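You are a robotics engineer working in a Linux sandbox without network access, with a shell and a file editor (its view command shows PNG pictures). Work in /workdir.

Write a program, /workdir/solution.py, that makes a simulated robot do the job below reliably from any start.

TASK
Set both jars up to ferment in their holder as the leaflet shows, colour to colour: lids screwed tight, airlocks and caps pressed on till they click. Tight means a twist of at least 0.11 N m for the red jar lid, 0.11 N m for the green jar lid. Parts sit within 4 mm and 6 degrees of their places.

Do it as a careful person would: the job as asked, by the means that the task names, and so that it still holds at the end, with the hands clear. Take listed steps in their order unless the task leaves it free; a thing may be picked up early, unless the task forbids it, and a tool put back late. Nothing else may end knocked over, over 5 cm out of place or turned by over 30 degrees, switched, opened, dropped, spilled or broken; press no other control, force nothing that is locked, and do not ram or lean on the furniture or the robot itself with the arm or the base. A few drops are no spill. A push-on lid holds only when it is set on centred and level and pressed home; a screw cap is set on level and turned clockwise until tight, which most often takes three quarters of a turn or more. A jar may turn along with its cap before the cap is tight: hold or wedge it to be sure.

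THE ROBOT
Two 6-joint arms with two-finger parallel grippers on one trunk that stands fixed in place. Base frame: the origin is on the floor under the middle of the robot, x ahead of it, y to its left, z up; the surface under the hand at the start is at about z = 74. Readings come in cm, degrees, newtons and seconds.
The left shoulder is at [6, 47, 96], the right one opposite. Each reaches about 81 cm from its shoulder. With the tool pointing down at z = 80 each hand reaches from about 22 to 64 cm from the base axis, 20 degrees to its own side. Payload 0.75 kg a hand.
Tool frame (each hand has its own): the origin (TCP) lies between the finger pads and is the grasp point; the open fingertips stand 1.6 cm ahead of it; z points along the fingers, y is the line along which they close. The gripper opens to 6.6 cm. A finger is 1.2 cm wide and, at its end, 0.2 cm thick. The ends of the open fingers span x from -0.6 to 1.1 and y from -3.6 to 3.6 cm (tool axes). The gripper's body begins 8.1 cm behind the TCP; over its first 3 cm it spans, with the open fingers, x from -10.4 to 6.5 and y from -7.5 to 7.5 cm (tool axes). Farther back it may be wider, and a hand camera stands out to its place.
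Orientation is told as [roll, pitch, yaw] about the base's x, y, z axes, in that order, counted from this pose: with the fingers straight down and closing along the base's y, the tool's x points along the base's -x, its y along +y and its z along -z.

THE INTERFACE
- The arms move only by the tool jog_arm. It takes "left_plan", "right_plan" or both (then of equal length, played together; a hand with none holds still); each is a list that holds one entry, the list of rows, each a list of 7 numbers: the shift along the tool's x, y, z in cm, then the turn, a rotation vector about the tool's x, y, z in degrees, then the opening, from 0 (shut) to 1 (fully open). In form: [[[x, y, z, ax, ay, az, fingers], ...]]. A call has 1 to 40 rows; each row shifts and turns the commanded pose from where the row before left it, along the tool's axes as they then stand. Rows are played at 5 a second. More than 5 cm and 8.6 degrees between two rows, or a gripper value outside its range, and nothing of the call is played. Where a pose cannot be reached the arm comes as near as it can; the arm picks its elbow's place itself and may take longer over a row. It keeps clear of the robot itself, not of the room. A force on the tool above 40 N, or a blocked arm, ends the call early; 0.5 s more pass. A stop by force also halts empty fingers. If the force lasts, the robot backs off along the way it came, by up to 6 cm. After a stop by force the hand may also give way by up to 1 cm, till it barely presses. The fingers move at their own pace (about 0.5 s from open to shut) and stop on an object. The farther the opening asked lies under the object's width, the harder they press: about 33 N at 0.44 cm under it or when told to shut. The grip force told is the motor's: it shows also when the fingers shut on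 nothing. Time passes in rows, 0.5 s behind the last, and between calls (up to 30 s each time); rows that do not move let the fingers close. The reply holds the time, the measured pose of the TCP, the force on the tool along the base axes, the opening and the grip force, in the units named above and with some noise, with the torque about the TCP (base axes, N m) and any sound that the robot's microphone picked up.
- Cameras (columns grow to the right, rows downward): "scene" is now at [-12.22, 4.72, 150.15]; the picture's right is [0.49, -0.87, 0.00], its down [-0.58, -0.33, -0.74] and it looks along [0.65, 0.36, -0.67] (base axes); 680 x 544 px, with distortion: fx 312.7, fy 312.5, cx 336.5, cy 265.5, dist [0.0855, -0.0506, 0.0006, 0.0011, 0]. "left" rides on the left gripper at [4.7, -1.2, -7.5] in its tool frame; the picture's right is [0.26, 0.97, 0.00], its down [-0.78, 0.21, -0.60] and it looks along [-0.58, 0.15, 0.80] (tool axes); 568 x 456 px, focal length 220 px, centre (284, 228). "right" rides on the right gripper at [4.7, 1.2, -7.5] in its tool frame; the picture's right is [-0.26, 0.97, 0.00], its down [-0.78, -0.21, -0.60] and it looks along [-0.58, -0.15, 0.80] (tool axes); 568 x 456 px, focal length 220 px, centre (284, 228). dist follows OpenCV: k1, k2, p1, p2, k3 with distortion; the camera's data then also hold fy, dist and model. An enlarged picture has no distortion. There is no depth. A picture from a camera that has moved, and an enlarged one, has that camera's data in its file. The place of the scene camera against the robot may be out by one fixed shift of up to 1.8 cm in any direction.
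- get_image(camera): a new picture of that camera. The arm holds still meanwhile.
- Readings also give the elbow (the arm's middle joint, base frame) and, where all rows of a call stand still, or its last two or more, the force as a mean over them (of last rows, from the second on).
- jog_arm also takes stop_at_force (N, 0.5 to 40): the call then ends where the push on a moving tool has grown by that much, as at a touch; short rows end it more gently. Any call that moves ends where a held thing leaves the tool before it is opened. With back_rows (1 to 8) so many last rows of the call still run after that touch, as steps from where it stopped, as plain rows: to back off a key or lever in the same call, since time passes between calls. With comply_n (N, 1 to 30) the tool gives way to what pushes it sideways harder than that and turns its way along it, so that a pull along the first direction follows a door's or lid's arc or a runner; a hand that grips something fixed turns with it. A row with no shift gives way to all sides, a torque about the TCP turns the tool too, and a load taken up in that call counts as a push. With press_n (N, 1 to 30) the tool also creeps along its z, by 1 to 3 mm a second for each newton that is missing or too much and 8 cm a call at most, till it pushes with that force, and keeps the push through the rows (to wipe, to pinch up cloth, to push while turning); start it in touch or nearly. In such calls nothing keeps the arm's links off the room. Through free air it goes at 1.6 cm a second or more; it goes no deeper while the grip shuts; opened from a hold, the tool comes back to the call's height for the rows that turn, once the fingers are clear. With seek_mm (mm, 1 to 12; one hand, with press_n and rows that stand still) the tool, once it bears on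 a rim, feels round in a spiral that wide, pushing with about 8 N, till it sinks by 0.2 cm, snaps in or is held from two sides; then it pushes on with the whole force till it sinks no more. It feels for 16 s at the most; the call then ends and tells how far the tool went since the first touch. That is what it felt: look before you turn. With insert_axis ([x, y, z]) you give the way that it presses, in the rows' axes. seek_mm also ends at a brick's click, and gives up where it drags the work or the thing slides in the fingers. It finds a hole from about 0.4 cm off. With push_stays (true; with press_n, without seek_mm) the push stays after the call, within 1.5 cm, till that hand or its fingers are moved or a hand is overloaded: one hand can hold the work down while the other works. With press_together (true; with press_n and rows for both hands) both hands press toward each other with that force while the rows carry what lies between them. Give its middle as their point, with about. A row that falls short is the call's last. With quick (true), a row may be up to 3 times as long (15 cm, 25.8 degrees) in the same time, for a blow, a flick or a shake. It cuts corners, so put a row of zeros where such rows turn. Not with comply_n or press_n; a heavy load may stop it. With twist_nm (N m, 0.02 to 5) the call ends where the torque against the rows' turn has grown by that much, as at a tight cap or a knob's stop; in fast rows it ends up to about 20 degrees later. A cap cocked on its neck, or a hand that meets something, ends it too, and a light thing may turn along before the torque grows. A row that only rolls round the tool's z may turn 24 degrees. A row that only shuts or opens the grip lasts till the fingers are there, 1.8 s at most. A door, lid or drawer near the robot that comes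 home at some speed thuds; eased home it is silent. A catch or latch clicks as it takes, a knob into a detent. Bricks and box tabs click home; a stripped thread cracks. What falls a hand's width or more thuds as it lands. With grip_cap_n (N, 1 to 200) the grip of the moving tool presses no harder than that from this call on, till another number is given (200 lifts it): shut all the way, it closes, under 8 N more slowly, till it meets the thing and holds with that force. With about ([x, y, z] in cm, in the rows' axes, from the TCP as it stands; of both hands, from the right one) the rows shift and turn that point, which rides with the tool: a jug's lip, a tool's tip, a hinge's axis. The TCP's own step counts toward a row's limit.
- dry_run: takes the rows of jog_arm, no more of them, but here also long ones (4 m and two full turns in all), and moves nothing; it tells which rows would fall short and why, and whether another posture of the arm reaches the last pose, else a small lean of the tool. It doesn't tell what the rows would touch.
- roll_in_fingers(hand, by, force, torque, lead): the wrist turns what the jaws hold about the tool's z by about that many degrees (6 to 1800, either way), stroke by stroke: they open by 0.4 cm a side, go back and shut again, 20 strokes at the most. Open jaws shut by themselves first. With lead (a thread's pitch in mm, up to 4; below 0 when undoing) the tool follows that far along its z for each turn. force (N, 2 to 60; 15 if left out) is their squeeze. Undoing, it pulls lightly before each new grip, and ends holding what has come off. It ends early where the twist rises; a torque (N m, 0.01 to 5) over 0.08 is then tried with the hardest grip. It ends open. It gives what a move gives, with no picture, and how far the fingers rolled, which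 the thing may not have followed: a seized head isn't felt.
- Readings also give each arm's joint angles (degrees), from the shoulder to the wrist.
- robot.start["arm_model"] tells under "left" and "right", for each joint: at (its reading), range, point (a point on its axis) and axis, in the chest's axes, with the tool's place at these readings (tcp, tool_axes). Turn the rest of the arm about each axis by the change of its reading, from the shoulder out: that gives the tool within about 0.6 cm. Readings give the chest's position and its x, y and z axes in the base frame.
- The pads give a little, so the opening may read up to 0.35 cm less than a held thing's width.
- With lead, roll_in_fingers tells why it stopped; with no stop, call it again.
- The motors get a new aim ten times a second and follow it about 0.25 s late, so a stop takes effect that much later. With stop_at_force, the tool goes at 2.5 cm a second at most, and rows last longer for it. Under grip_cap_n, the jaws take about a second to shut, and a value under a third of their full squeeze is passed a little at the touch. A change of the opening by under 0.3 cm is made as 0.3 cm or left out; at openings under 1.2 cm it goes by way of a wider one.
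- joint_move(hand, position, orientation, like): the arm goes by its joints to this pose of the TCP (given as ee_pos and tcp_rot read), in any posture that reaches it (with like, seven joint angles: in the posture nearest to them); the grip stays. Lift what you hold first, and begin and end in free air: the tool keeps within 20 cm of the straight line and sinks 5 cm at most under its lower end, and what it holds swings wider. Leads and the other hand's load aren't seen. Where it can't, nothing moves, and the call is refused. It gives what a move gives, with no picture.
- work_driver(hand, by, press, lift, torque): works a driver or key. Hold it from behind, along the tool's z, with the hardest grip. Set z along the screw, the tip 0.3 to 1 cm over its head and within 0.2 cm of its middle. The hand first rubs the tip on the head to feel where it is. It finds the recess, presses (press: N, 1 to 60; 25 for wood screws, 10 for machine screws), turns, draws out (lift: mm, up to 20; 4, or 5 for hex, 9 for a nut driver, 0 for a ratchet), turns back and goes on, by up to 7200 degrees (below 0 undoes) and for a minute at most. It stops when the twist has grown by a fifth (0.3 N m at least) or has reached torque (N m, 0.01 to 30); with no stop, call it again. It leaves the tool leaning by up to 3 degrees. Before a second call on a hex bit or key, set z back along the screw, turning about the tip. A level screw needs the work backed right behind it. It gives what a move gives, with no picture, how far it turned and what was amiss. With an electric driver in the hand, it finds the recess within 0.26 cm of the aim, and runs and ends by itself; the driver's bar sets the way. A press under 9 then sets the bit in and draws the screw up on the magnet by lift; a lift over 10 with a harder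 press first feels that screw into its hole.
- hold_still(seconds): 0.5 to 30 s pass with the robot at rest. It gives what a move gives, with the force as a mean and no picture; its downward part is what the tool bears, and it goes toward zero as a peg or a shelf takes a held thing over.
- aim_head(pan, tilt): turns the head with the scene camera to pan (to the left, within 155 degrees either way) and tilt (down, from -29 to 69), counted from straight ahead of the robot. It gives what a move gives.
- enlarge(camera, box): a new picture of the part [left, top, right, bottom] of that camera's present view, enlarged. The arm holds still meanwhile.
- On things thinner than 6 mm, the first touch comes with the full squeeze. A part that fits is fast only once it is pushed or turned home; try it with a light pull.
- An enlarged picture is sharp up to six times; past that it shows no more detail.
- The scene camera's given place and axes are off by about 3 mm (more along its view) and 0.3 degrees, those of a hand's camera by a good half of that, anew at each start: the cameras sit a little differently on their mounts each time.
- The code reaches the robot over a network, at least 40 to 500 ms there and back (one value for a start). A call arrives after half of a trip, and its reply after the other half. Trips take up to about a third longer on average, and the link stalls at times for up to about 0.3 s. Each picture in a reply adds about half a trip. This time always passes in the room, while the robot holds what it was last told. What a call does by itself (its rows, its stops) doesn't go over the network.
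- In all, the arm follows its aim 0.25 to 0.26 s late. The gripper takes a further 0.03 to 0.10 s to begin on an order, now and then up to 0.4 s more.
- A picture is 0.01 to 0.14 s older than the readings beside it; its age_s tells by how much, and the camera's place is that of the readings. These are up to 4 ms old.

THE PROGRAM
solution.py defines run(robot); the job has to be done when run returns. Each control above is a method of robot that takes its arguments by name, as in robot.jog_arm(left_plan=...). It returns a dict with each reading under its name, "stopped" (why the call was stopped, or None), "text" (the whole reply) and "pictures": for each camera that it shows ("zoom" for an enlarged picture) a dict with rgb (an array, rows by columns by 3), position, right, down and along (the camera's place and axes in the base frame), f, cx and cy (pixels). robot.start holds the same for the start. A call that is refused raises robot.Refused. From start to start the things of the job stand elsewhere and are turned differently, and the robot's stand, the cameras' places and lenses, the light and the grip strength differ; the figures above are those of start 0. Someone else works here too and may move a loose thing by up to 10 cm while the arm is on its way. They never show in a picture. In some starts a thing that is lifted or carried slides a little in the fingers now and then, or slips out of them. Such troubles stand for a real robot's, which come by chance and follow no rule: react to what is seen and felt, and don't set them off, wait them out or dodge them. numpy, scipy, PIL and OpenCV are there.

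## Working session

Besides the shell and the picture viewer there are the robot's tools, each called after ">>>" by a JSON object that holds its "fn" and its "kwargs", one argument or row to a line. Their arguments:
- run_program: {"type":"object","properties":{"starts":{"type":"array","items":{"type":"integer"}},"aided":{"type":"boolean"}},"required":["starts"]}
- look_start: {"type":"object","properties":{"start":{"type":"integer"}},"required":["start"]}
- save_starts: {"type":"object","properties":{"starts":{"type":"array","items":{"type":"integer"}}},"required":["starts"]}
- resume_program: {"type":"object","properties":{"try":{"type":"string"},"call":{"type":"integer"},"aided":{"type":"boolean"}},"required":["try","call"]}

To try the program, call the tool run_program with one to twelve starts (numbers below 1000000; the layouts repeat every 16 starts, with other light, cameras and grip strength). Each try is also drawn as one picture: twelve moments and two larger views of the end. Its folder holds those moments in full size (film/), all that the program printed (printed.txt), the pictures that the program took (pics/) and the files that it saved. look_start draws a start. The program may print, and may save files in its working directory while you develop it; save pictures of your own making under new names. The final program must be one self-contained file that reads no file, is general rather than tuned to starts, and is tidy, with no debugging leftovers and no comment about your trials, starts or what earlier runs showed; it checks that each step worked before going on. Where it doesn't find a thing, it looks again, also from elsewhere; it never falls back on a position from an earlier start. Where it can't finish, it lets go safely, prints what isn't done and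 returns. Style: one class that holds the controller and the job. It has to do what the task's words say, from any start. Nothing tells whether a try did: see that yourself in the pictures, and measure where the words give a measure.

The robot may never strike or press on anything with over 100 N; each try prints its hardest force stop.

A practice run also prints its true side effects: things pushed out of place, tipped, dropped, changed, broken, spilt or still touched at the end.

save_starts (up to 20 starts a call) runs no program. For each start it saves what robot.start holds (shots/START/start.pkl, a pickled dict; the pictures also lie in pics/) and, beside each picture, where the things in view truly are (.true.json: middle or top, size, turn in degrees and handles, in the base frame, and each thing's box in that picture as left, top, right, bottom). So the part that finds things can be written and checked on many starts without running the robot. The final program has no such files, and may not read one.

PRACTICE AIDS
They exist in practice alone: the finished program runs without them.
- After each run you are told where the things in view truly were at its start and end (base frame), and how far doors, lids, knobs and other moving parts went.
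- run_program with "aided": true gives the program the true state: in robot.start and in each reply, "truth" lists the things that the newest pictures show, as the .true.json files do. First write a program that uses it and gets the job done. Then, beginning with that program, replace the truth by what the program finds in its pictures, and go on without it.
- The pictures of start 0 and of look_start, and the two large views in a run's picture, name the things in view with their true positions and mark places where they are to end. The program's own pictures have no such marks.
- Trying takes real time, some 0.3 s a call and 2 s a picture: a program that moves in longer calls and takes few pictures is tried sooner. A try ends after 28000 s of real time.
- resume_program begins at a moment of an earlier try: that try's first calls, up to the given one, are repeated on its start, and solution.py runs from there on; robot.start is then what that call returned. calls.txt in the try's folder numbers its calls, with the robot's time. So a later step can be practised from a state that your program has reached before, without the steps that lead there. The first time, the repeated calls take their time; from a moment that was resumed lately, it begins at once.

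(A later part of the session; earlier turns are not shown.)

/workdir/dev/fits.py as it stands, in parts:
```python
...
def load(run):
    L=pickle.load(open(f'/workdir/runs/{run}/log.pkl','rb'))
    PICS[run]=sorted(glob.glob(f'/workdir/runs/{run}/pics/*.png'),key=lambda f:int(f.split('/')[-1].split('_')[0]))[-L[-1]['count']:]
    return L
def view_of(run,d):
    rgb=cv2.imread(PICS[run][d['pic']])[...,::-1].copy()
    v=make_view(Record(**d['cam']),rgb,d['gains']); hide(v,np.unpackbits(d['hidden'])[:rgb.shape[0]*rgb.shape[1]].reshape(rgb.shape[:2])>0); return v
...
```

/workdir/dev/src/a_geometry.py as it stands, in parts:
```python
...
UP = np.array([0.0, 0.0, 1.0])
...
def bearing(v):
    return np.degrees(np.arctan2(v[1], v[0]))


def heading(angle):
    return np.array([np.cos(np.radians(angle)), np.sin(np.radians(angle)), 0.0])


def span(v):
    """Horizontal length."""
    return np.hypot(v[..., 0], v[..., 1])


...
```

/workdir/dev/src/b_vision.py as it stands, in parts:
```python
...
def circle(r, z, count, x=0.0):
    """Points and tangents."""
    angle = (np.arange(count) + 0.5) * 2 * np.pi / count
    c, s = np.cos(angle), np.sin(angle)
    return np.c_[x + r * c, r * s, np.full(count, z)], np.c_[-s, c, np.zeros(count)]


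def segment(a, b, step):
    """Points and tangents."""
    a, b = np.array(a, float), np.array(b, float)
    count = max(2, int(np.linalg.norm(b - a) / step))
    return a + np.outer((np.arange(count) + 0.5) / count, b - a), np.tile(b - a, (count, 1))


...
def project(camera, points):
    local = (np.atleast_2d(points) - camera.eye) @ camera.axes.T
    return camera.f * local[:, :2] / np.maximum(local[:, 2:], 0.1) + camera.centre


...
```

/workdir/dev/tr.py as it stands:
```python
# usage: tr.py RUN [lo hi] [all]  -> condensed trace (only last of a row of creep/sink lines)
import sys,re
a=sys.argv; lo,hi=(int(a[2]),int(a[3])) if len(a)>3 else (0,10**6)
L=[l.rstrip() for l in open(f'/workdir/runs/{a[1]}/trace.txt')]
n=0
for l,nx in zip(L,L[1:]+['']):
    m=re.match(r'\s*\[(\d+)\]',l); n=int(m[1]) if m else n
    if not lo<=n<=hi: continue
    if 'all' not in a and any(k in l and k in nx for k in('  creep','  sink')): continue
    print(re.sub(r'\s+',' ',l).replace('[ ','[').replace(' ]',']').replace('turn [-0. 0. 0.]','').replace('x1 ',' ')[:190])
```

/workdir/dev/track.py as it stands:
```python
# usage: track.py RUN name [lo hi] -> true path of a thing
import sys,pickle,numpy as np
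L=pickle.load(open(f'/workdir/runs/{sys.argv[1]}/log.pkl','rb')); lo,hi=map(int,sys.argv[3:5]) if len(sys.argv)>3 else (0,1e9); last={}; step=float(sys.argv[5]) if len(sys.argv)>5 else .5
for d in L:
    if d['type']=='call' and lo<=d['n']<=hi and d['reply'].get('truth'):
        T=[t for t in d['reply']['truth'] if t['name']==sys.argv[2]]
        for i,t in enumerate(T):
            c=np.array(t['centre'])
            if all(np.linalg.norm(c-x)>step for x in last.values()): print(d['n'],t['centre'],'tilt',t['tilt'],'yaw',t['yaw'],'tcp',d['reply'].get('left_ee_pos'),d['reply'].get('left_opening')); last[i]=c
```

View /workdir/pics/a.png

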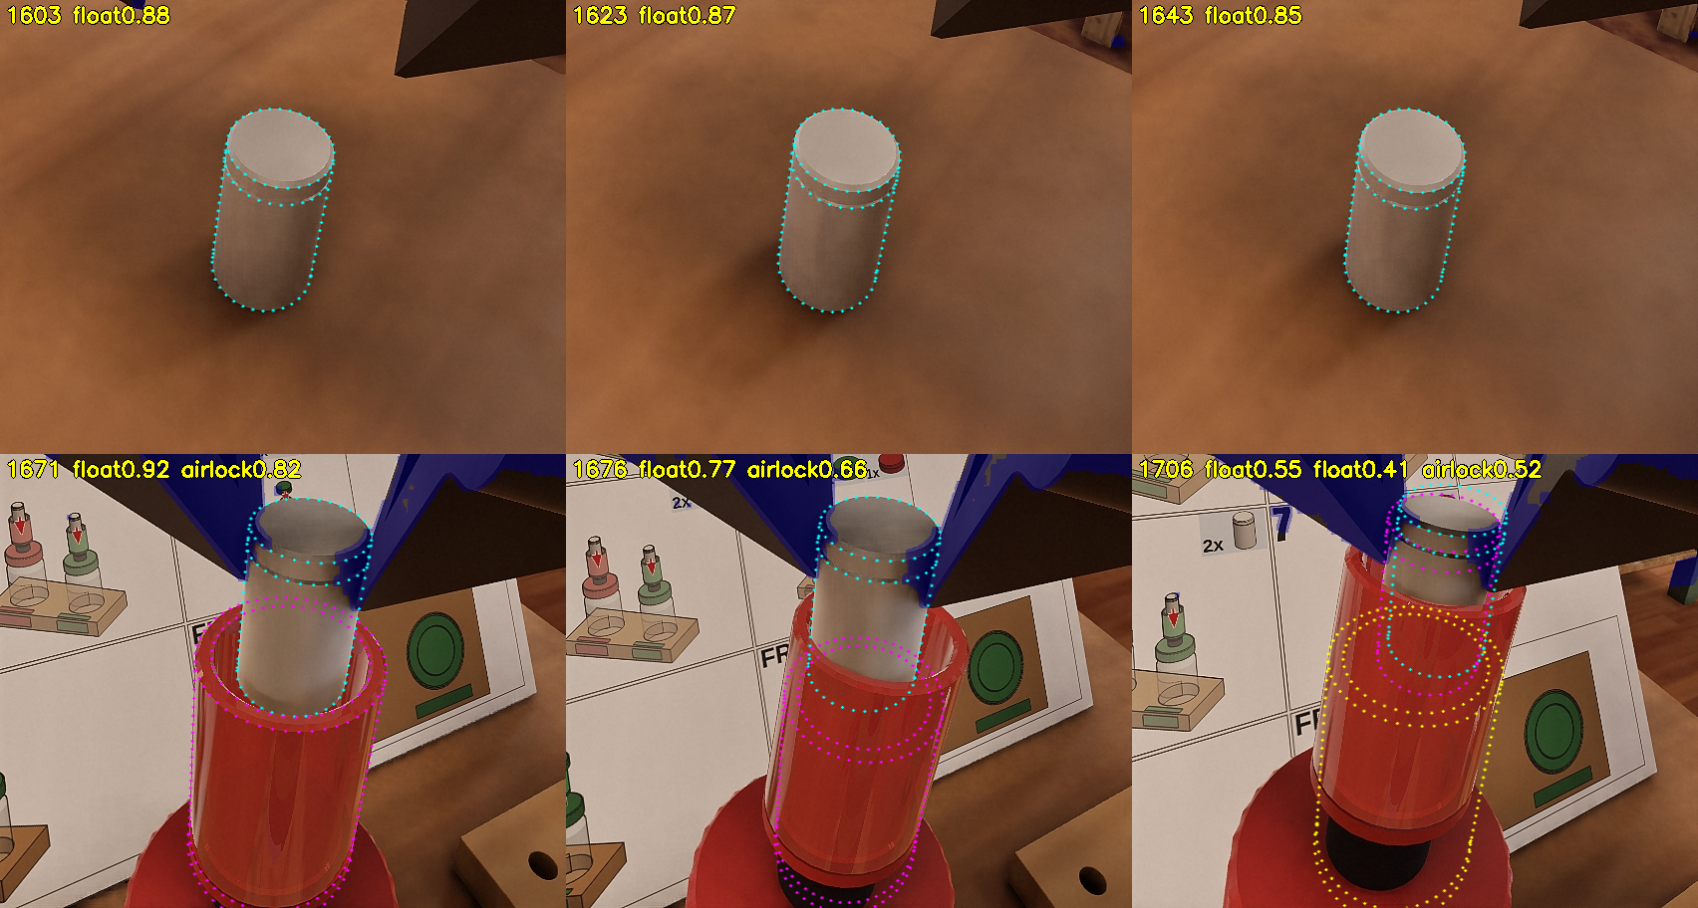

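```bash
cd /workdir/dev; python3 tr.py 033_start4 1055 1130 | cut -c1-130 | grep -v "creep\|loose"; python3 track.py 033_start4 "red airlock cap" 1050 1200 .08
```

```text
 [1058] fit cap q0.94 shift [0. -0. 0.] turn [-0. 0. -0.]
 [1058] fit airlock q0.73 shift [0.02 0. 0.01] turn [-0. -0. 0.]
 [1058] close miss [-0.01 -0.02 -0.27]
 [1064] sink [-0.1 0.11 0.15] behind 0.32 [0.9, -0.6, 7.7]
[1064] t1696 cpu101 press
 [1065] push 3.0 [-0.02 0.05 -0.02] [1.4, -2.2, 11.5]
 [1066] push 5.5 [-0.04 0.06 -0.01] [-1.5, 0.5, 8.6]
 [1067] push 8.0 [-0.13 0.09 0.01] [-1.4, 2.2, 7.2]
 [1068] push 10.5 [-0.2 0.16 0.01] [-0.9, 0.6, 10.3]
 [1069] push 13.0 [-0.11 0.12 0.] [-4.5, 4.3, 14.3]
 [1070] push 15.5 [-0.13 0.13 -0.03] [-3.8, 3.2, 14.8]
 [1071] push 18.0 [-0.25 0.14 -0.08] [-3.2, 3.4, 17.6]
[1076] t1714 cpu101 press_from_above
[1077] t1716 cpu101 check
 [1079] fit cap q0.67 shift [-0.13 -0.01 0.24] turn [-0.6 -2.9 0.]
 [1079] fit airlock q0.74 shift [0.01 -0.02 0.03] turn [-0. 0.1 0.]
 [1082] press error [0.09 0.17 0.42]
[1082] t1722 cpu101 press
 [1083] push 3.0 [-0.05 -0.05 -0.19] [3.6, -2.6, 10.8]
 [1084] push 5.5 [-0.07 -0.05 -0.21] [3.6, -3.7, 15.0]
 [1085] push 8.0 [-0.14 0.04 -0.18] [0.1, 0.6, 9.4]
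 [1086] push 10.5 [-0.16 0.06 -0.19] [0.5, -1.1, 12.1]
 [1087] push 13.0 [-0.15 0.09 -0.2] [-1.3, 1.2, 12.4]
 [1088] push 15.5 [-0.18 0.15 -0.21] [-2.2, 1.6, 15.0]
 [1089] push 18.0 [-0.17 0.12 -0.23] [-1.9, 2.6, 17.2]
 [1090] push 20.5 [-0.17 0.11 -0.23] [-3.0, 3.9, 19.8]
 [1091] push 23.0 [-0.17 0.12 -0.24] [-1.6, 2.6, 23.3]
 [1092] push 25.5 [-0.13 0.09 -0.24] [-5.3, 6.0, 25.1]
[1097] t1743 cpu101 check
 [1099] fit cap q0.68 shift [-0.08 0.27 0.32] turn [-0.9 -1.5 0.]
 [1099] fit airlock q0.75 shift [-0.03 0.01 0.02] turn [0.2 0. -0.]
 [1099] TROUBLE the red cap does not click
[1099] t1744 cpu102 free_hands
[1099] t1744 cpu102 take_stock
[1099] t1744 cpu102 survey
[1108] t1752 cpu105 install cap red
[1108] t1752 cpu105 press_from_above
[1109] t1764 cpu105 check
 [1111] fit cap q0.65 shift [0.01 0.3 0.19] turn [-2. -2. 0.]
 [1111] fit airlock q0.73 shift [0. 0.09 -0.02] turn [0.1 0. -0.]
 [1114] press error [-0.18 0.22 0.24]
[1114] t1770 cpu106 press
 [1115] push 3.0 [-0.12 0.09 -0.03] [2.4, -1.4, 13.4]
 [1116] push 5.5 [0.03 -0.07 -0.01] [-3.5, 4.3, 7.0]
 [1117] push 8.0 [-0.52 0.38 -0.28] [2.7, -2.8, 5.0]
 [1118] push 10.5 [-0.03 -0.07 -0.32] [-5.8, 4.4, 13.2]
 [1119] push 13.0 [-0.11 0.01 -0.37] [-5.3, 4.9, 16.3]
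 [1120] push 15.5 [-0.05 0.03 -0.39] [-1.9, 1.8, 20.5]
 [1121] ['heard: snap']
 [1121] push 18.0 [-0.19 0.18 -0.42] [-3.6, 4.3, 21.7]
[1126] t1787 cpu106 check
 [1128] fit cap q0.95 shift [0.18 -0.05 -0.23] turn [-0.1 -0.3 0.]
 [1128] fit airlock q0.76 shift [0.03 0.05 0.04] turn [0.1 -0.1 -0.]
1050 [49.0, 11.8, 95.9] tilt 1 yaw -54.0 tcp None None
1051 [49.0, 11.9, 95.5] tilt 1 yaw -54.0 tcp [49.12, 12.13, 96.45] 3.84
1052 [49.0, 12.0, 95.2] tilt 1 yaw -54.0 tcp [49.06, 12.18, 96.14] 3.84
1053 [49.0, 11.9, 95.2] tilt 0 yaw -54.0 tcp [49.13, 12.16, 96.16] 3.84
1054 [49.1, 11.9, 95.0] tilt 0 yaw -54.0 tcp [49.16, 12.09, 96.0] 3.84
1055 [49.1, 11.9, 94.7] tilt 0 yaw -54.0 tcp [49.2, 12.07, 95.68] 3.84
1056 [49.0, 11.9, 94.4] tilt 1 yaw -54.0 tcp [49.11, 12.13, 95.33] 3.84
1057 [49.0, 11.9, 94.3] tilt 1 yaw -54.0 tcp [49.1, 12.13, 95.29] 3.84
1059 [49.0, 11.9, 94.2] tilt 0 yaw -54.0 tcp [49.07, 12.1, 95.2] 3.84
1060 [48.9, 11.8, 94.0] tilt 0 yaw -54.0 tcp [48.97, 12.01, 95.02] 3.84
1061 [48.9, 11.8, 93.9] tilt 0 yaw -54.0 tcp [48.96, 12.04, 94.86] 3.84
1063 [49.0, 11.8, 93.9] tilt 0 yaw -54.0 tcp [49.06, 12.03, 94.82] 3.84
1064 [49.1, 11.8, 93.9] tilt 0 yaw -54.0 tcp [49.16, 11.99, 94.85] 3.84
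1065 [49.0, 11.8, 93.9] tilt 0 yaw -54.0 tcp [49.14, 12.04, 94.83] 3.84
1066 [49.0, 11.9, 93.9] tilt 0 yaw -54.0 tcp [49.12, 12.05, 94.84] 3.84
1067 [48.9, 11.9, 93.9] tilt 0 yaw -54.0 tcp [49.03, 12.09, 94.86] 3.84
1071 [48.8, 11.9, 93.8] tilt 4 yaw -54.0 tcp [48.91, 12.15, 94.78] 3.84
1072 [48.7, 12.1, 93.9] tilt 4 yaw -54.0 tcp [48.76, 12.28, 94.76] 3.84
1073 [48.6, 12.0, 93.5] tilt 24 yaw -52.0 tcp [48.68, 12.36, 94.63] 5.34
1082 [48.7, 12.0, 93.5] tilt 22 yaw -52.0 tcp [49.23, 11.98, 95.93] 2.82
1083 [48.8, 12.0, 93.4] tilt 20 yaw -52.0 tcp [49.18, 11.93, 95.74] 2.82
1085 [48.7, 12.1, 93.5] tilt 20 yaw -52.0 tcp [49.08, 12.02, 95.74] 2.82
1086 [48.7, 12.1, 93.4] tilt 21 yaw -52.0 tcp [49.06, 12.04, 95.73] 2.82
1088 [48.6, 12.2, 93.4] tilt 22 yaw -52.0 tcp [49.04, 12.13, 95.71] 2.82
1092 [48.7, 12.1, 93.4] tilt 22 yaw -51.0 tcp [49.08, 12.08, 95.69] 2.82
1093 [48.7, 12.2, 93.5] tilt 23 yaw -52.0 tcp [48.97, 12.24, 95.67] 2.82
1114 [48.9, 12.0, 93.6] tilt 22 yaw -52.0 tcp [49.1, 12.27, 95.69] 2.82
1115 [48.8, 12.1, 93.5] tilt 22 yaw -52.0 tcp [48.98, 12.36, 95.66] 2.82
1116 [48.9, 11.9, 93.5] tilt 21 yaw -51.0 tcp [49.13, 12.2, 95.68] 2.82
1117 [49.1, 11.8, 93.2] tilt 1 yaw -48.0 tcp [48.59, 12.66, 95.42] 2.82
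1118 [49.5, 11.4, 93.3] tilt 3 yaw -48.0 tcp [49.07, 12.21, 95.38] 2.82
1119 [49.5, 11.5, 93.2] tilt 4 yaw -48.0 tcp [48.99, 12.29, 95.33] 2.82
1121 [49.3, 11.6, 93.1] tilt 1 yaw -48.0 tcp [48.91, 12.47, 95.28] 2.82
1122 [49.3, 11.7, 93.1] tilt 0 yaw -48.0 tcp [48.86, 12.49, 95.33] 2.82
1123 [49.2, 11.7, 93.1] tilt 0 yaw -48.0 tcp [48.85, 12.47, 95.33] 2.82
```

```bash
cd /workdir/dev; python3 tr.py 033_start6 1415 1530 | cut -c1-130 | grep -v "creep\|loose\|stops so"; python3 track.py 033_start6 "green airlock cap" 1415 1600 .08; grep -h -B1 "heard: snap" ../runs/033_start*/trace.txt | grep push | cut -c1-90
```

```text
 [1420] fit cap q0.89 shift [-0. 0. 0.] turn [-0. 0. -0.]
 [1420] fit airlock q0.65 shift [0. -0.02 0.01] turn [-0. -0. -0.]
 [1420] close miss [0. -0.04 -0.1]
 [1423] sink [-0.08 -0.07 0.03] behind 0.25 [0.9, -1.3, 0.3]
[1423] t2336 cpu126 press
 [1424] push 3.0 [-0.01 -0.01 -0.09] [2.9, -4.8, 12.1]
 [1425] push 5.5 [-0. 0. -0.11] [2.0, -6.0, 13.1]
 [1426] push 8.0 [-0.06 0.13 -0.17] [0.7, -0.1, 12.2]
 [1427] push 10.5 [-0.09 0.17 -0.16] [0.1, -1.5, 14.3]
 [1428] push 13.0 [-0.17 0.29 -0.15] [-1.3, 3.7, 13.9]
 [1429] push 15.5 [-0.21 0.29 -0.23] [-1.1, 3.3, 15.2]
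 [1430] push 18.0 [-0.2 0.25 -0.28] [-2.1, 5.4, 19.6]
[1435] t2354 cpu127 press_from_above
[1436] t2356 cpu127 check
 [1438] fit cap q0.64 shift [0.09 0.09 0.25] turn [-1.6 -2.1 -0.]
 [1438] fit airlock q0.52 shift [-0. 0.09 0.14] turn [0.1 0. 0.]
 [1441] press error [-0.03 0.16 0.22]
[1441] t2363 cpu127 press
 [1442] push 3.0 [-0.01 0.18 -0.03] [3.1, -7.8, 8.2]
 [1443] push 5.5 [-0. 0.02 -0.02] [-2.9, 7.0, 5.9]
 [1444] push 8.0 [-0.02 0.07 -0.02] [-1.6, 3.9, 9.3]
 [1445] push 10.5 [-0.02 0.07 -0.02] [-2.0, 2.8, 13.0]
 [1446] push 13.0 [-0.07 0.08 -0.02] [-1.3, 4.0, 13.9]
 [1447] push 15.5 [-0.08 0.09 -0.03] [-1.1, 2.5, 18.0]
 [1448] push 18.0 [-0.1 0.22 -0.04] [-0.8, 1.1, 19.1]
 [1449] push 20.5 [-0.12 0.22 -0.05] [-0.9, 4.5, 20.0]
 [1450] push 23.0 [-0.17 0.3 -0.04] [-0.3, 2.9, 24.3]
 [1451] push 25.5 [-0.18 0.34 -0.04] [0.1, 4.9, 25.8]
[1456] t2384 cpu127 check
 [1458] fit cap q0.68 shift [-0.01 0.18 0.28] turn [-1.9 -1.6 0.]
 [1458] fit airlock q0.49 shift [0.1 -0.14 0.02] turn [-0.1 -0.3 -0.]
 [1458] TROUBLE the green cap does not click
[1458] t2386 cpu128 free_hands
[1458] t2386 cpu128 take_stock
[1458] t2386 cpu128 survey
[1467] t2395 cpu131 install cap green
[1467] t2395 cpu131 press_from_above
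[1468] t2408 cpu131 check
 [1470] fit cap q0.66 shift [-0.03 0.23 0.27] turn [-2.6 -0.4 -0.]
 [1470] fit airlock q0.51 shift [0.03 0.06 0.27] turn [0.2 0.1 0.]
 [1473] press error [0.08 0.16 0.17]
[1473] t2415 cpu131 press
 [1474] push 3.0 [-0.01 0.12 -0.07] [2.5, -4.1, 16.0]
 [1475] push 5.5 [-0.01 0.1 -0.07] [-2.3, 4.3, 7.5]
 [1476] push 8.0 [0.03 0.05 -0.05] [-2.3, 6.2, 10.9]
 [1477] push 10.5 [0.02 0.06 -0.06] [-1.3, 4.9, 12.0]
 [1478] push 13.0 [-0.04 0.12 -0.04] [-0.9, 3.9, 14.9]
 [1479] push 15.5 [-0.15 0.24 -0.03] [1.3, 1.3, 16.7]
 [1480] push 18.0 [-0.08 0.15 -0.07] [-0.9, 4.3, 20.1]
 [1481] push 20.5 [-0.14 0.28 -0.04] [-0.6, 4.8, 21.7]
 [1482] push 23.0 [-0.15 0.31 -0.05] [-1.0, 5.2, 23.5]
 [1483] push 25.5 [-0.04 0.14 -0.07] [-3.9, 9.9, 25.5]
[1488] t2436 cpu132 check
 [1490] fit cap q0.70 shift [-0.04 0.12 0.27] turn [-1.7 -0.4 0.]
 [1490] fit airlock q0.48 shift [-0.06 0.1 0.12] turn [0.1 0. 0.]
 [1490] TROUBLE the green cap does not click
[1490] t2438 cpu132 free_hands
[1490] t2438 cpu132 take_stock
[1490] t2438 cpu132 survey
[1499] t2447 cpu135 install cap green
[1499] t2447 cpu135 press_from_above
[1500] t2460 cpu136 check
 [1502] fit cap q0.68 shift [-0.03 0.18 0.3] turn [-1.5 -0.2 -0.]
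 [1502] fit airlock q0.45 shift [0.03 0.01 0.28] turn [0.1 -0. 0.]
 [1505] press error [-0.08 -0.03 0.23]
[1505] t2467 cpu136 press
 [1506] push 3.0 [-0.04 0.1 -0.03] [3.5, -6.3, 8.3]
 [1507] push 5.5 [0.06 -0.13 -0.02] [-4.0, 7.3, 7.3]
 [1508] push 8.0 [-0.23 0.39 -0.19] [4.1, -5.9, 5.9]
 [1509] push 10.5 [0.08 -0.09 -0.14] [-3.2, 8.2, 13.1]
 [1510] push 13.0 [-0.26 0.47 -0.21] [4.7, -7.3, 10.3]
 [1511] ['heard: snap']
 [1511] push 15.5 [-0.14 0.11 -0.55] [-1.3, 5.7, 18.8]
[1516] t2483 cpu136 check
 [1518] fit cap q0.97 shift [0.09 0.01 -0.13] turn [-0.2 -0.4 -0.]
 [1518] fit airlock q0.51 shift [0. 0.09 0.11] turn [0.1 0.1 0.]
1415 [34.3, -3.2, 94.8] tilt 0 yaw 12.0 tcp [33.94, -3.49, 96.28] 3.83
1416 [34.3, -3.2, 94.6] tilt 0 yaw 12.0 tcp [33.95, -3.49, 96.11] 3.83
1417 [34.4, -3.2, 94.6] tilt 1 yaw 11.0 tcp [34.05, -3.49, 96.07] 3.83
1418 [34.4, -3.0, 94.1] tilt 0 yaw 12.0 tcp [33.97, -3.36, 95.59] 3.83
1421 [34.4, -3.0, 94.0] tilt 0 yaw 12.0 tcp [33.98, -3.31, 95.52] 3.83
1424 [34.4, -3.0, 93.9] tilt 1 yaw 12.0 tcp [34.03, -3.31, 95.35] 3.83
1426 [34.4, -2.9, 93.8] tilt 2 yaw 12.0 tcp [33.98, -3.17, 95.27] 3.85
1427 [34.3, -2.8, 93.8] tilt 3 yaw 12.0 tcp [33.95, -3.13, 95.27] 3.85
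1428 [34.3, -2.7, 93.8] tilt 3 yaw 12.0 tcp [33.88, -3.0, 95.28] 3.83
1429 [34.2, -2.7, 93.8] tilt 6 yaw 13.0 tcp [33.85, -3.0, 95.19] 3.83
1430 [34.3, -2.7, 93.8] tilt 8 yaw 13.0 tcp [33.86, -3.04, 95.14] 3.83
1431 [34.4, -2.7, 93.8] tilt 8 yaw 13.0 tcp [33.96, -2.95, 95.15] 3.83
1432 [34.3, -2.7, 93.5] tilt 21 yaw 13.0 tcp [33.93, -2.88, 95.01] 5.35
1441 [34.3, -2.8, 93.5] tilt 20 yaw 13.0 tcp [34.14, -3.42, 96.33] 2.81
1442 [34.3, -2.6, 93.5] tilt 20 yaw 13.0 tcp [34.13, -3.24, 96.3] 2.81
1443 [34.3, -2.7, 93.5] tilt 20 yaw 13.0 tcp [34.14, -3.4, 96.31] 2.81
1446 [34.2, -2.6, 93.5] tilt 21 yaw 13.0 tcp [34.08, -3.33, 96.3] 2.81
1448 [34.2, -2.5, 93.5] tilt 22 yaw 14.0 tcp [34.06, -3.19, 96.28] 2.81
1450 [34.1, -2.5, 93.5] tilt 23 yaw 14.0 tcp [34.0, -3.11, 96.27] 2.81
1451 [34.1, -2.4, 93.5] tilt 23 yaw 14.0 tcp [33.99, -3.07, 96.27] 2.81
1452 [34.2, -2.6, 93.5] tilt 22 yaw 14.0 tcp [34.11, -3.16, 96.3] 2.81
1473 [34.3, -2.8, 93.5] tilt 21 yaw 14.0 tcp [34.17, -3.3, 96.3] 2.81
1474 [34.3, -2.7, 93.5] tilt 21 yaw 14.0 tcp [34.16, -3.18, 96.23] 2.81
1476 [34.3, -2.8, 93.5] tilt 20 yaw 14.0 tcp [34.2, -3.25, 96.25] 2.81
1478 [34.2, -2.7, 93.5] tilt 20 yaw 14.0 tcp [34.14, -3.18, 96.26] 2.81
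1479 [34.1, -2.6, 93.5] tilt 21 yaw 14.0 tcp [34.04, -3.05, 96.26] 2.81
1480 [34.2, -2.6, 93.5] tilt 21 yaw 14.0 tcp [34.11, -3.14, 96.22] 2.81
1481 [34.1, -2.5, 93.5] tilt 22 yaw 15.0 tcp [34.06, -3.01, 96.24] 2.81
1483 [34.2, -2.6, 93.5] tilt 22 yaw 15.0 tcp [34.16, -3.15, 96.21] 2.81
1505 [34.3, -2.7, 93.5] tilt 21 yaw 15.0 tcp [34.0, -3.56, 96.38] 2.81
1506 [34.2, -2.6, 93.5] tilt 21 yaw 15.0 tcp [33.96, -3.46, 96.35] 2.81
1507 [34.3, -2.8, 93.5] tilt 20 yaw 15.0 tcp [34.06, -3.69, 96.36] 2.81
1508 [34.2, -2.8, 93.5] tilt 20 yaw 15.0 tcp [33.78, -3.16, 96.18] 2.81
1509 [34.5, -3.2, 93.6] tilt 17 yaw 15.0 tcp [34.08, -3.65, 96.24] 2.83
1510 [34.2, -2.7, 93.5] tilt 19 yaw 16.0 tcp [33.76, -3.08, 96.16] 2.83
1511 [34.4, -3.1, 93.1] tilt 0 yaw 20.0 tcp [33.88, -3.45, 95.82] 2.81
1512 [34.5, -3.2, 93.1] tilt 1 yaw 20.0 tcp [33.95, -3.5, 95.86] 2.81
1514 [34.4, -3.1, 93.1] tilt 0 yaw 20.0 tcp [33.97, -3.53, 97.57] 2.81
   [1446] push 10.5 [-0.12  0.05 -0.71] [-0.7, -3.1, 17.3]
   [1593] push 10.5 [-0.07 -0.01 -0.35] [3.3, -4.4, 16.2]
   [1011] push 8.0 [ 0.    0.15 -0.8 ] [0.6, 3.0, 11.4]
   [1075] push 10.5 [-0.17 -0.03 -0.78] [0.4, -0.3, 13.9]
   [1269] push 8.0 [-0.1   0.12 -0.67] [-3.0, 3.8, 7.6]
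   [1361] push 13.0 [-0.23  0.18 -0.57] [0.3, 1.4, 14.8]
   [1526] push 13.0 [-0.2   0.15 -0.9 ] [-2.9, -2.3, 16.7]
   [1590] push 8.0 [-0.06  0.06 -0.8 ] [1.4, 0.5, 11.7]
   [2274] push 10.5 [-0.09  0.07 -0.44] [-1.1, 0.8, 12.9]
   [941] push 10.5 [-0.11  0.01 -0.69] [0.3, 0.6, 12.3]
   [1120] push 15.5 [-0.05  0.03 -0.39] [-1.9, 1.8, 20.5]
   [563] push 8.0 [-0.09  0.01 -0.74] [-2.1, 1.9, 16.8]
   [613] push 5.5 [-0.03 -0.05 -0.62] [-2.5, 2.0, 12.6]
   [739] push 5.5 [-0.06 -0.06 -0.66] [-0.5, 1.6, 11.7]
   [801] push 15.5 [-0.1   0.19 -0.08] [-0.4, 1.0, 16.5]
   [1235] push 5.5 [-0.07 -0.04 -0.78] [2.2, -0.7, 9.9]
   [1510] push 13.0 [-0.26  0.47 -0.21] [4.7, -7.3, 10.3]
```

```bash
cd /workdir/dev; cat bias2.py; python3 bias2.py 033_start1 033_start2 033_start3 033_start4 033_start5 033_start6 032_start0 2>&1 | cut -c1-170 | tail -50
```

```text
# usage: bias2.py [-v] [-old] RUN... -> (true - seen) of base middle minus held middle, refitting hover pictures offline: radial, tangential, z
from fits import *
import re
def nm(t): 
    k,c=t.kind,t.colour
    return {'jar':{'red':'beet jar','green':'bean jar',None:''}[c],'weight':'glass weight','lid':f'{c} jar lid','airlock':f'{c} airlock','float':'airlock float','cap':f'{c} airlock cap','holder':'jar holder'}[k]
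H={'jar':11.5,'weight':2.9,'lid':2.88,'airlock':6.82,'float':3.18,'cap':1.3,'holder':3}
ALL={}
for run in [a for a in sys.argv[1:] if a[0]!='-']:
    L=load(run); C={d['n']:d for d in L if d['type']=='call'}; F=[d for d in L if d['type']=='fit']
    tr=open(f'/workdir/runs/{run}/trace.txt').read(); creeps={int(x) for x in re.findall(r'\[(\d+)\]   creep',tr)}
    for n in [int(x) for x in re.findall(r'\[(\d+)\] miss',tr)]:
        if n+1 not in creeps or 'truth' not in C[n+1]['reply']: continue
        a,b=[d for d in F if d['n']==n][-2:]
        if '-old' in sys.argv: ta,tb=a['out'][0],b['out'][0]; qa,qb=a['quality'],b['quality']
        else:
            v=view_of(run,a); r=fit(v,a['things'],a['spread'],a['pivot'],a['yaw']); ta,qa=r.thing,r.quality
            hide(v,silhouette(v,ta,4)); r=fit(v,b['things'],b['spread'],b['pivot'],b['yaw']); tb,qb=r.thing,r.quality
        def pose(r): return np.array(r['left_ee_pos']),Rotation.from_euler('xyz',r['left_tcp_rot'],degrees=True).as_matrix()@TOOL_DOWN
        p0,R0=pose(C[n-1]['reply']); loc=(middle(ta)-p0)@R0; E=[]; m=n+1
        while m in creeps:
            T=C[m]['reply']['truth']; p,R=pose(C[m]['reply']); c=p+R@loc
            near=lambda t,c: min([np.array(x['centre']) for x in T if x['name']==nm(t)]+[np.zeros(3)],key=lambda x:np.linalg.norm(x-c))
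            E.append(near(tb,middle(tb))-near(ta,c)-(point_on(tb,height(tb))-height(tb)/2*UP-c)); m+=1
        e=np.mean(E,0); u=unit((middle(ta)-a['cam']['eye'])*[1,1,0]); u=rotation(0,0,a['yaw'])[:,0]; e=np.array([e@u,e@np.cross(UP,u),e[2]])
        if abs(e).max()>1: continue
        if '-v' in sys.argv: print(run,n,name_of(ta),e,'q %.2f %.2f'%(qa,qb))
        ALL.setdefault(ta.kind,{}).setdefault((run,tuple(np.round(tb.p[:2]/4)),ta.colour),[]).append(e)
for k,v in ALL.items():
    v=[np.mean(x,0) for x in v.values()]; print(k,len(v),'mean',np.mean(v,0),'sd',np.std(v,0))
jar 12 mean [ 0.1  -0.02  0.01] sd [0.11 0.05 0.02]
weight 11 mean [-0.06 -0.03  0.1 ] sd [0.03 0.03 0.06]
lid 9 mean [-0.05 -0.02 -0.  ] sd [0.03 0.03 0.02]
airlock 11 mean [ 0.06 -0.    0.06] sd [0.05 0.05 0.04]
float 11 mean [ 0.16  0.01 -0.12] sd [0.05 0.04 0.03]
cap 10 mean [ 0.13  0.03 -0.15] sd [0.03 0.04 0.03]
```

```bash
cd /workdir/dev; python3 bias2.py -v -old 033_start1 033_start2 033_start3 033_start4 033_start5 033_start6 2>&1 | grep " jar \[" | awk '{k=$1" "$3; c[k]++; if(c[k]%4==1) print}' | cut -c1-100
```

```text
033_start1 70 green jar [ 0.1  -0.06  0.02] q 0.76 0.67
033_start1 204 green jar [ 0.2  -0.05  0.02] q 0.73 0.62
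033_start1 290 green jar [0.83 0.08 0.01] q 0.81 0.61
033_start1 412 green jar [ 0.19  0.   -0.01] q 0.63 0.56
033_start1 565 green jar [ 0.47 -0.1  -0.01] q 0.74 0.71
033_start1 667 green jar [ 0.45 -0.14 -0.05] q 0.74 0.67
033_start1 720 red jar [ 0.01  0.01 -0.03] q 0.82 0.84
033_start1 818 red jar [ 0.   -0.    0.04] q 0.81 0.85
033_start1 941 red jar [ 0.01 -0.   -0.03] q 0.79 0.85
033_start2 50 green jar [ 0.04 -0.08 -0.03] q 0.75 0.78
033_start2 132 green jar [ 0.06 -0.08 -0.01] q 0.74 0.77
033_start2 248 green jar [ 0.04 -0.07 -0.01] q 0.76 0.74
033_start2 333 red jar [-0.05 -0.14  0.06] q 0.79 0.70
033_start3 49 red jar [0.07 0.02 0.01] q 0.77 0.75
033_start3 167 red jar [0.09 0.03 0.03] q 0.78 0.76
033_start3 309 green jar [0.09 0.02 0.  ] q 0.76 0.77
033_start4 63 green jar [ 0.14 -0.01  0.01] q 0.73 0.77
033_start4 125 green jar [0.16 0.   0.03] q 0.72 0.77
033_start4 226 green jar [ 0.13 -0.02  0.05] q 0.74 0.72
033_start4 328 green jar [ 0.21  0.08 -0.01] q 0.67 0.66
033_start4 445 green jar [ 0.73 -0.06  0.04] q 0.73 0.66
033_start4 548 green jar [ 0.07  0.1  -0.  ] q 0.77 0.77
033_start4 629 green jar [0.14 0.03 0.03] q 0.72 0.75
033_start4 695 green jar [0.17 0.05 0.04] q 0.76 0.75
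033_start4 750 red jar [ 0.14 -0.03 -0.  ] q 0.72 0.88
033_start5 49 green jar [ 0.12 -0.04  0.01] q 0.69 0.73
033_start5 118 green jar [ 0.11 -0.01  0.03] q 0.70 0.73
033_start5 162 red jar [ 0.12 -0.02  0.05] q 0.81 0.68
033_start6 58 red jar [0.11 0.07 0.02] q 0.73 0.75
033_start6 124 green jar [ 0.03 -0.08  0.  ] q 0.71 0.82
```

```bash
cd /workdir/dev; python3 fits.py 033_start4 'n in (63,445,328)' 3; cp ../pics/a.png ../pics/b.png; python3 fits.py 033_start1 'n in (70,290,565)' 3; python3 -c "
import cv2,numpy as np
cv2.imwrite('/workdir/pics/a.png',np.vstack([cv2.imread('/workdir/pics/b.png'),cv2.imread('/workdir/pics/a.png')]))"; python3 tr.py 033_start4 430 460 | cut -c1-120; python3 track.py 033_start4 "bean jar" 440 455 .1
```

```text
 [430] creep [0.02 0.04 -0.54]
 [432] fit jar q0.76 shift [0.1 0.01 -0.04] turn [1.3 -0.6 -0.]
 [432] fit holder q0.68 shift [0.02 0.01 0.01] turn [0. -0. -0.]
 [432] close miss [-0.13 -0.14 -0.46]
 [435] creep [-0.02 0.02 -0.45]
 [437] fit jar q0.66 shift [-0.02 0.02 0.] turn [-0.1 0.1 -0.]
 [437] fit holder q0.62 shift [-0.01 -0.01 0.] turn [0. -0. -0.]
 [437] close miss [0.01 0. -0.44]
 [440] sink [-0.06 0.19 -0.45] behind 0.39 [0.2, -0.7, -2.1]
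[441] t694 cpu55 line_up
 [445] fit jar q0.73 shift [-0.08 -0.02 0.03] turn [-1. 0.5 0.]
 [445] fit holder q0.66 shift [-0. -0.02 0.04] turn [-0. 0. -0.1]
 [445] miss [-0.23 0.51 -2.43] radial -0.52 lean 1.4
 [452] creep [-0.04 0.01 -0.37]
 [454] fit jar q0.75 shift [0.07 0.03 -0.03] turn [1. -0.6 -0.]
 [454] fit holder q0.66 shift [0.01 0.01 -0.] 
 [454] close miss [-0.18 -0.15 -0.28]
 [455] creep [-0.07 -0.14 -0.13]
 [457] fit jar q0.75 shift [-0.01 0. 0.01] turn [-0.1 0. 0.]
 [457] fit holder q0.65 shift [-0.03 -0.02 -0.] turn [0. 0. 0.]
 [457] close miss [-0.07 -0.18 -0.11]
[458] t715 cpu56 line_up
440 [51.6, 1.4, 83.1] tilt 4 yaw 147.0 tcp [51.53, 1.15, 85.05] 5.82
441 [51.6, 1.5, 83.7] tilt 4 yaw 147.0 tcp [51.56, 1.25, 85.57] 5.82
442 [52.0, 0.8, 86.5] tilt 1 yaw 146.0 tcp [52.11, 0.68, 88.39] 5.82
443 [52.0, 1.3, 85.2] tilt 2 yaw 146.0 tcp [52.06, 1.09, 87.12] 5.82
444 [52.0, 1.3, 85.1] tilt 2 yaw 146.0 tcp [52.05, 1.11, 87.07] 5.82
446 [51.9, 1.4, 84.7] tilt 2 yaw 146.0 tcp [51.94, 1.22, 86.6] 5.82
447 [51.8, 1.4, 84.4] tilt 1 yaw 146.0 tcp [51.84, 1.25, 86.29] 5.82
448 [51.9, 1.5, 84.2] tilt 1 yaw 146.0 tcp [51.9, 1.32, 86.16] 5.82
449 [51.8, 1.7, 83.8] tilt 1 yaw 146.0 tcp [51.78, 1.49, 85.68] 5.82
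450 [51.9, 1.8, 83.5] tilt 1 yaw 146.0 tcp [51.87, 1.55, 85.45] 5.82
451 [51.9, 1.7, 83.4] tilt 2 yaw 147.0 tcp [51.92, 1.51, 85.3] 5.82
452 [51.9, 1.8, 83.1] tilt 1 yaw 147.0 tcp [51.88, 1.55, 85.0] 5.82
455 [51.8, 1.8, 82.9] tilt 1 yaw 147.0 tcp [51.78, 1.55, 84.79] 5.82
```

View /workdir/pics/a.png

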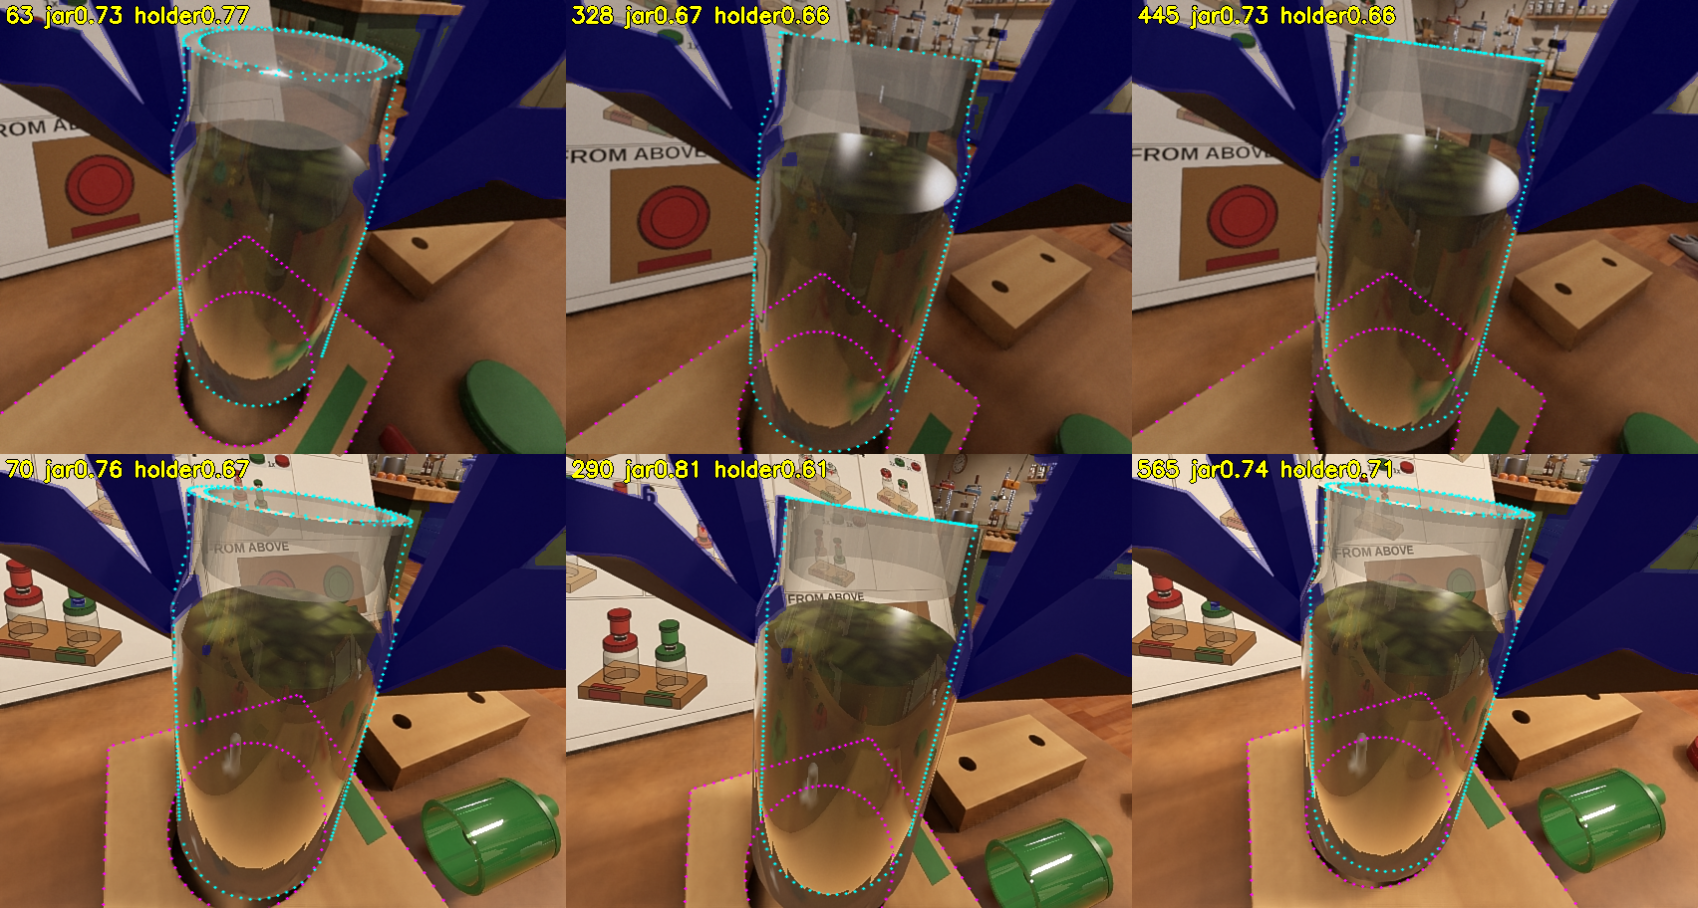

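```bash
cd /workdir/dev; cat > jarin.py <<'E'
from fits import *
ims=[]
for run,n in (('033_start4',63),('033_start4',328),('033_start1',720),('033_start3',250),('033_start1',412),('033_start5',162)):
    L=load(run); d=[d for d in L if d['type']=='fit' and d['n']==n][0]; v=view_of(run,d); t=d['out'][0]
    im=cv2.resize(np.clip(v.rgb*1.35,0,255).astype(np.uint8),None,fx=2,fy=2,interpolation=cv2.INTER_CUBIC)
    def dots(P,col):
        for u in project(v,P@t.R.T+t.p): cv2.circle(im,tuple(int(round(x*16)) for x in (u+.5)*2-.5),16,col,-1,cv2.LINE_AA,4)
    eye=t.R.T@(v.eye-t.p)
    for r,z0,z1,col in ((2.95,.3,9,(0,255,255)),(2.7,.6,8,(255,0,255)),(2.23,10.3,11.5,(255,0,255)),(2.58,10.3,11.5,(0,255,255))):
        for s in (-1,1):
            o=heading(bearing(eye)+s*np.degrees(np.arccos(r/span(eye)))); dots(segment(r*o+z0*UP,r*o+z1*UP,.4)[0],col)
    dots(circle(2.7,8.2,40)[0],(255,255,0)); dots(circle(2.91,.12,40)[0],(0,255,255)); dots(circle(2.7,.6,40)[0],(255,0,255))
    im=im[::-1,::-1][:,230:950].copy(); ims.append(cv2.resize(im,(566,717),interpolation=cv2.INTER_AREA))
cv2.imwrite('/workdir/pics/a.png',np.vstack([np.hstack(ims[:3]),np.hstack(ims[3:])])[...,::-1])
E
python3 jarin.py
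```

```text
(no output)
```

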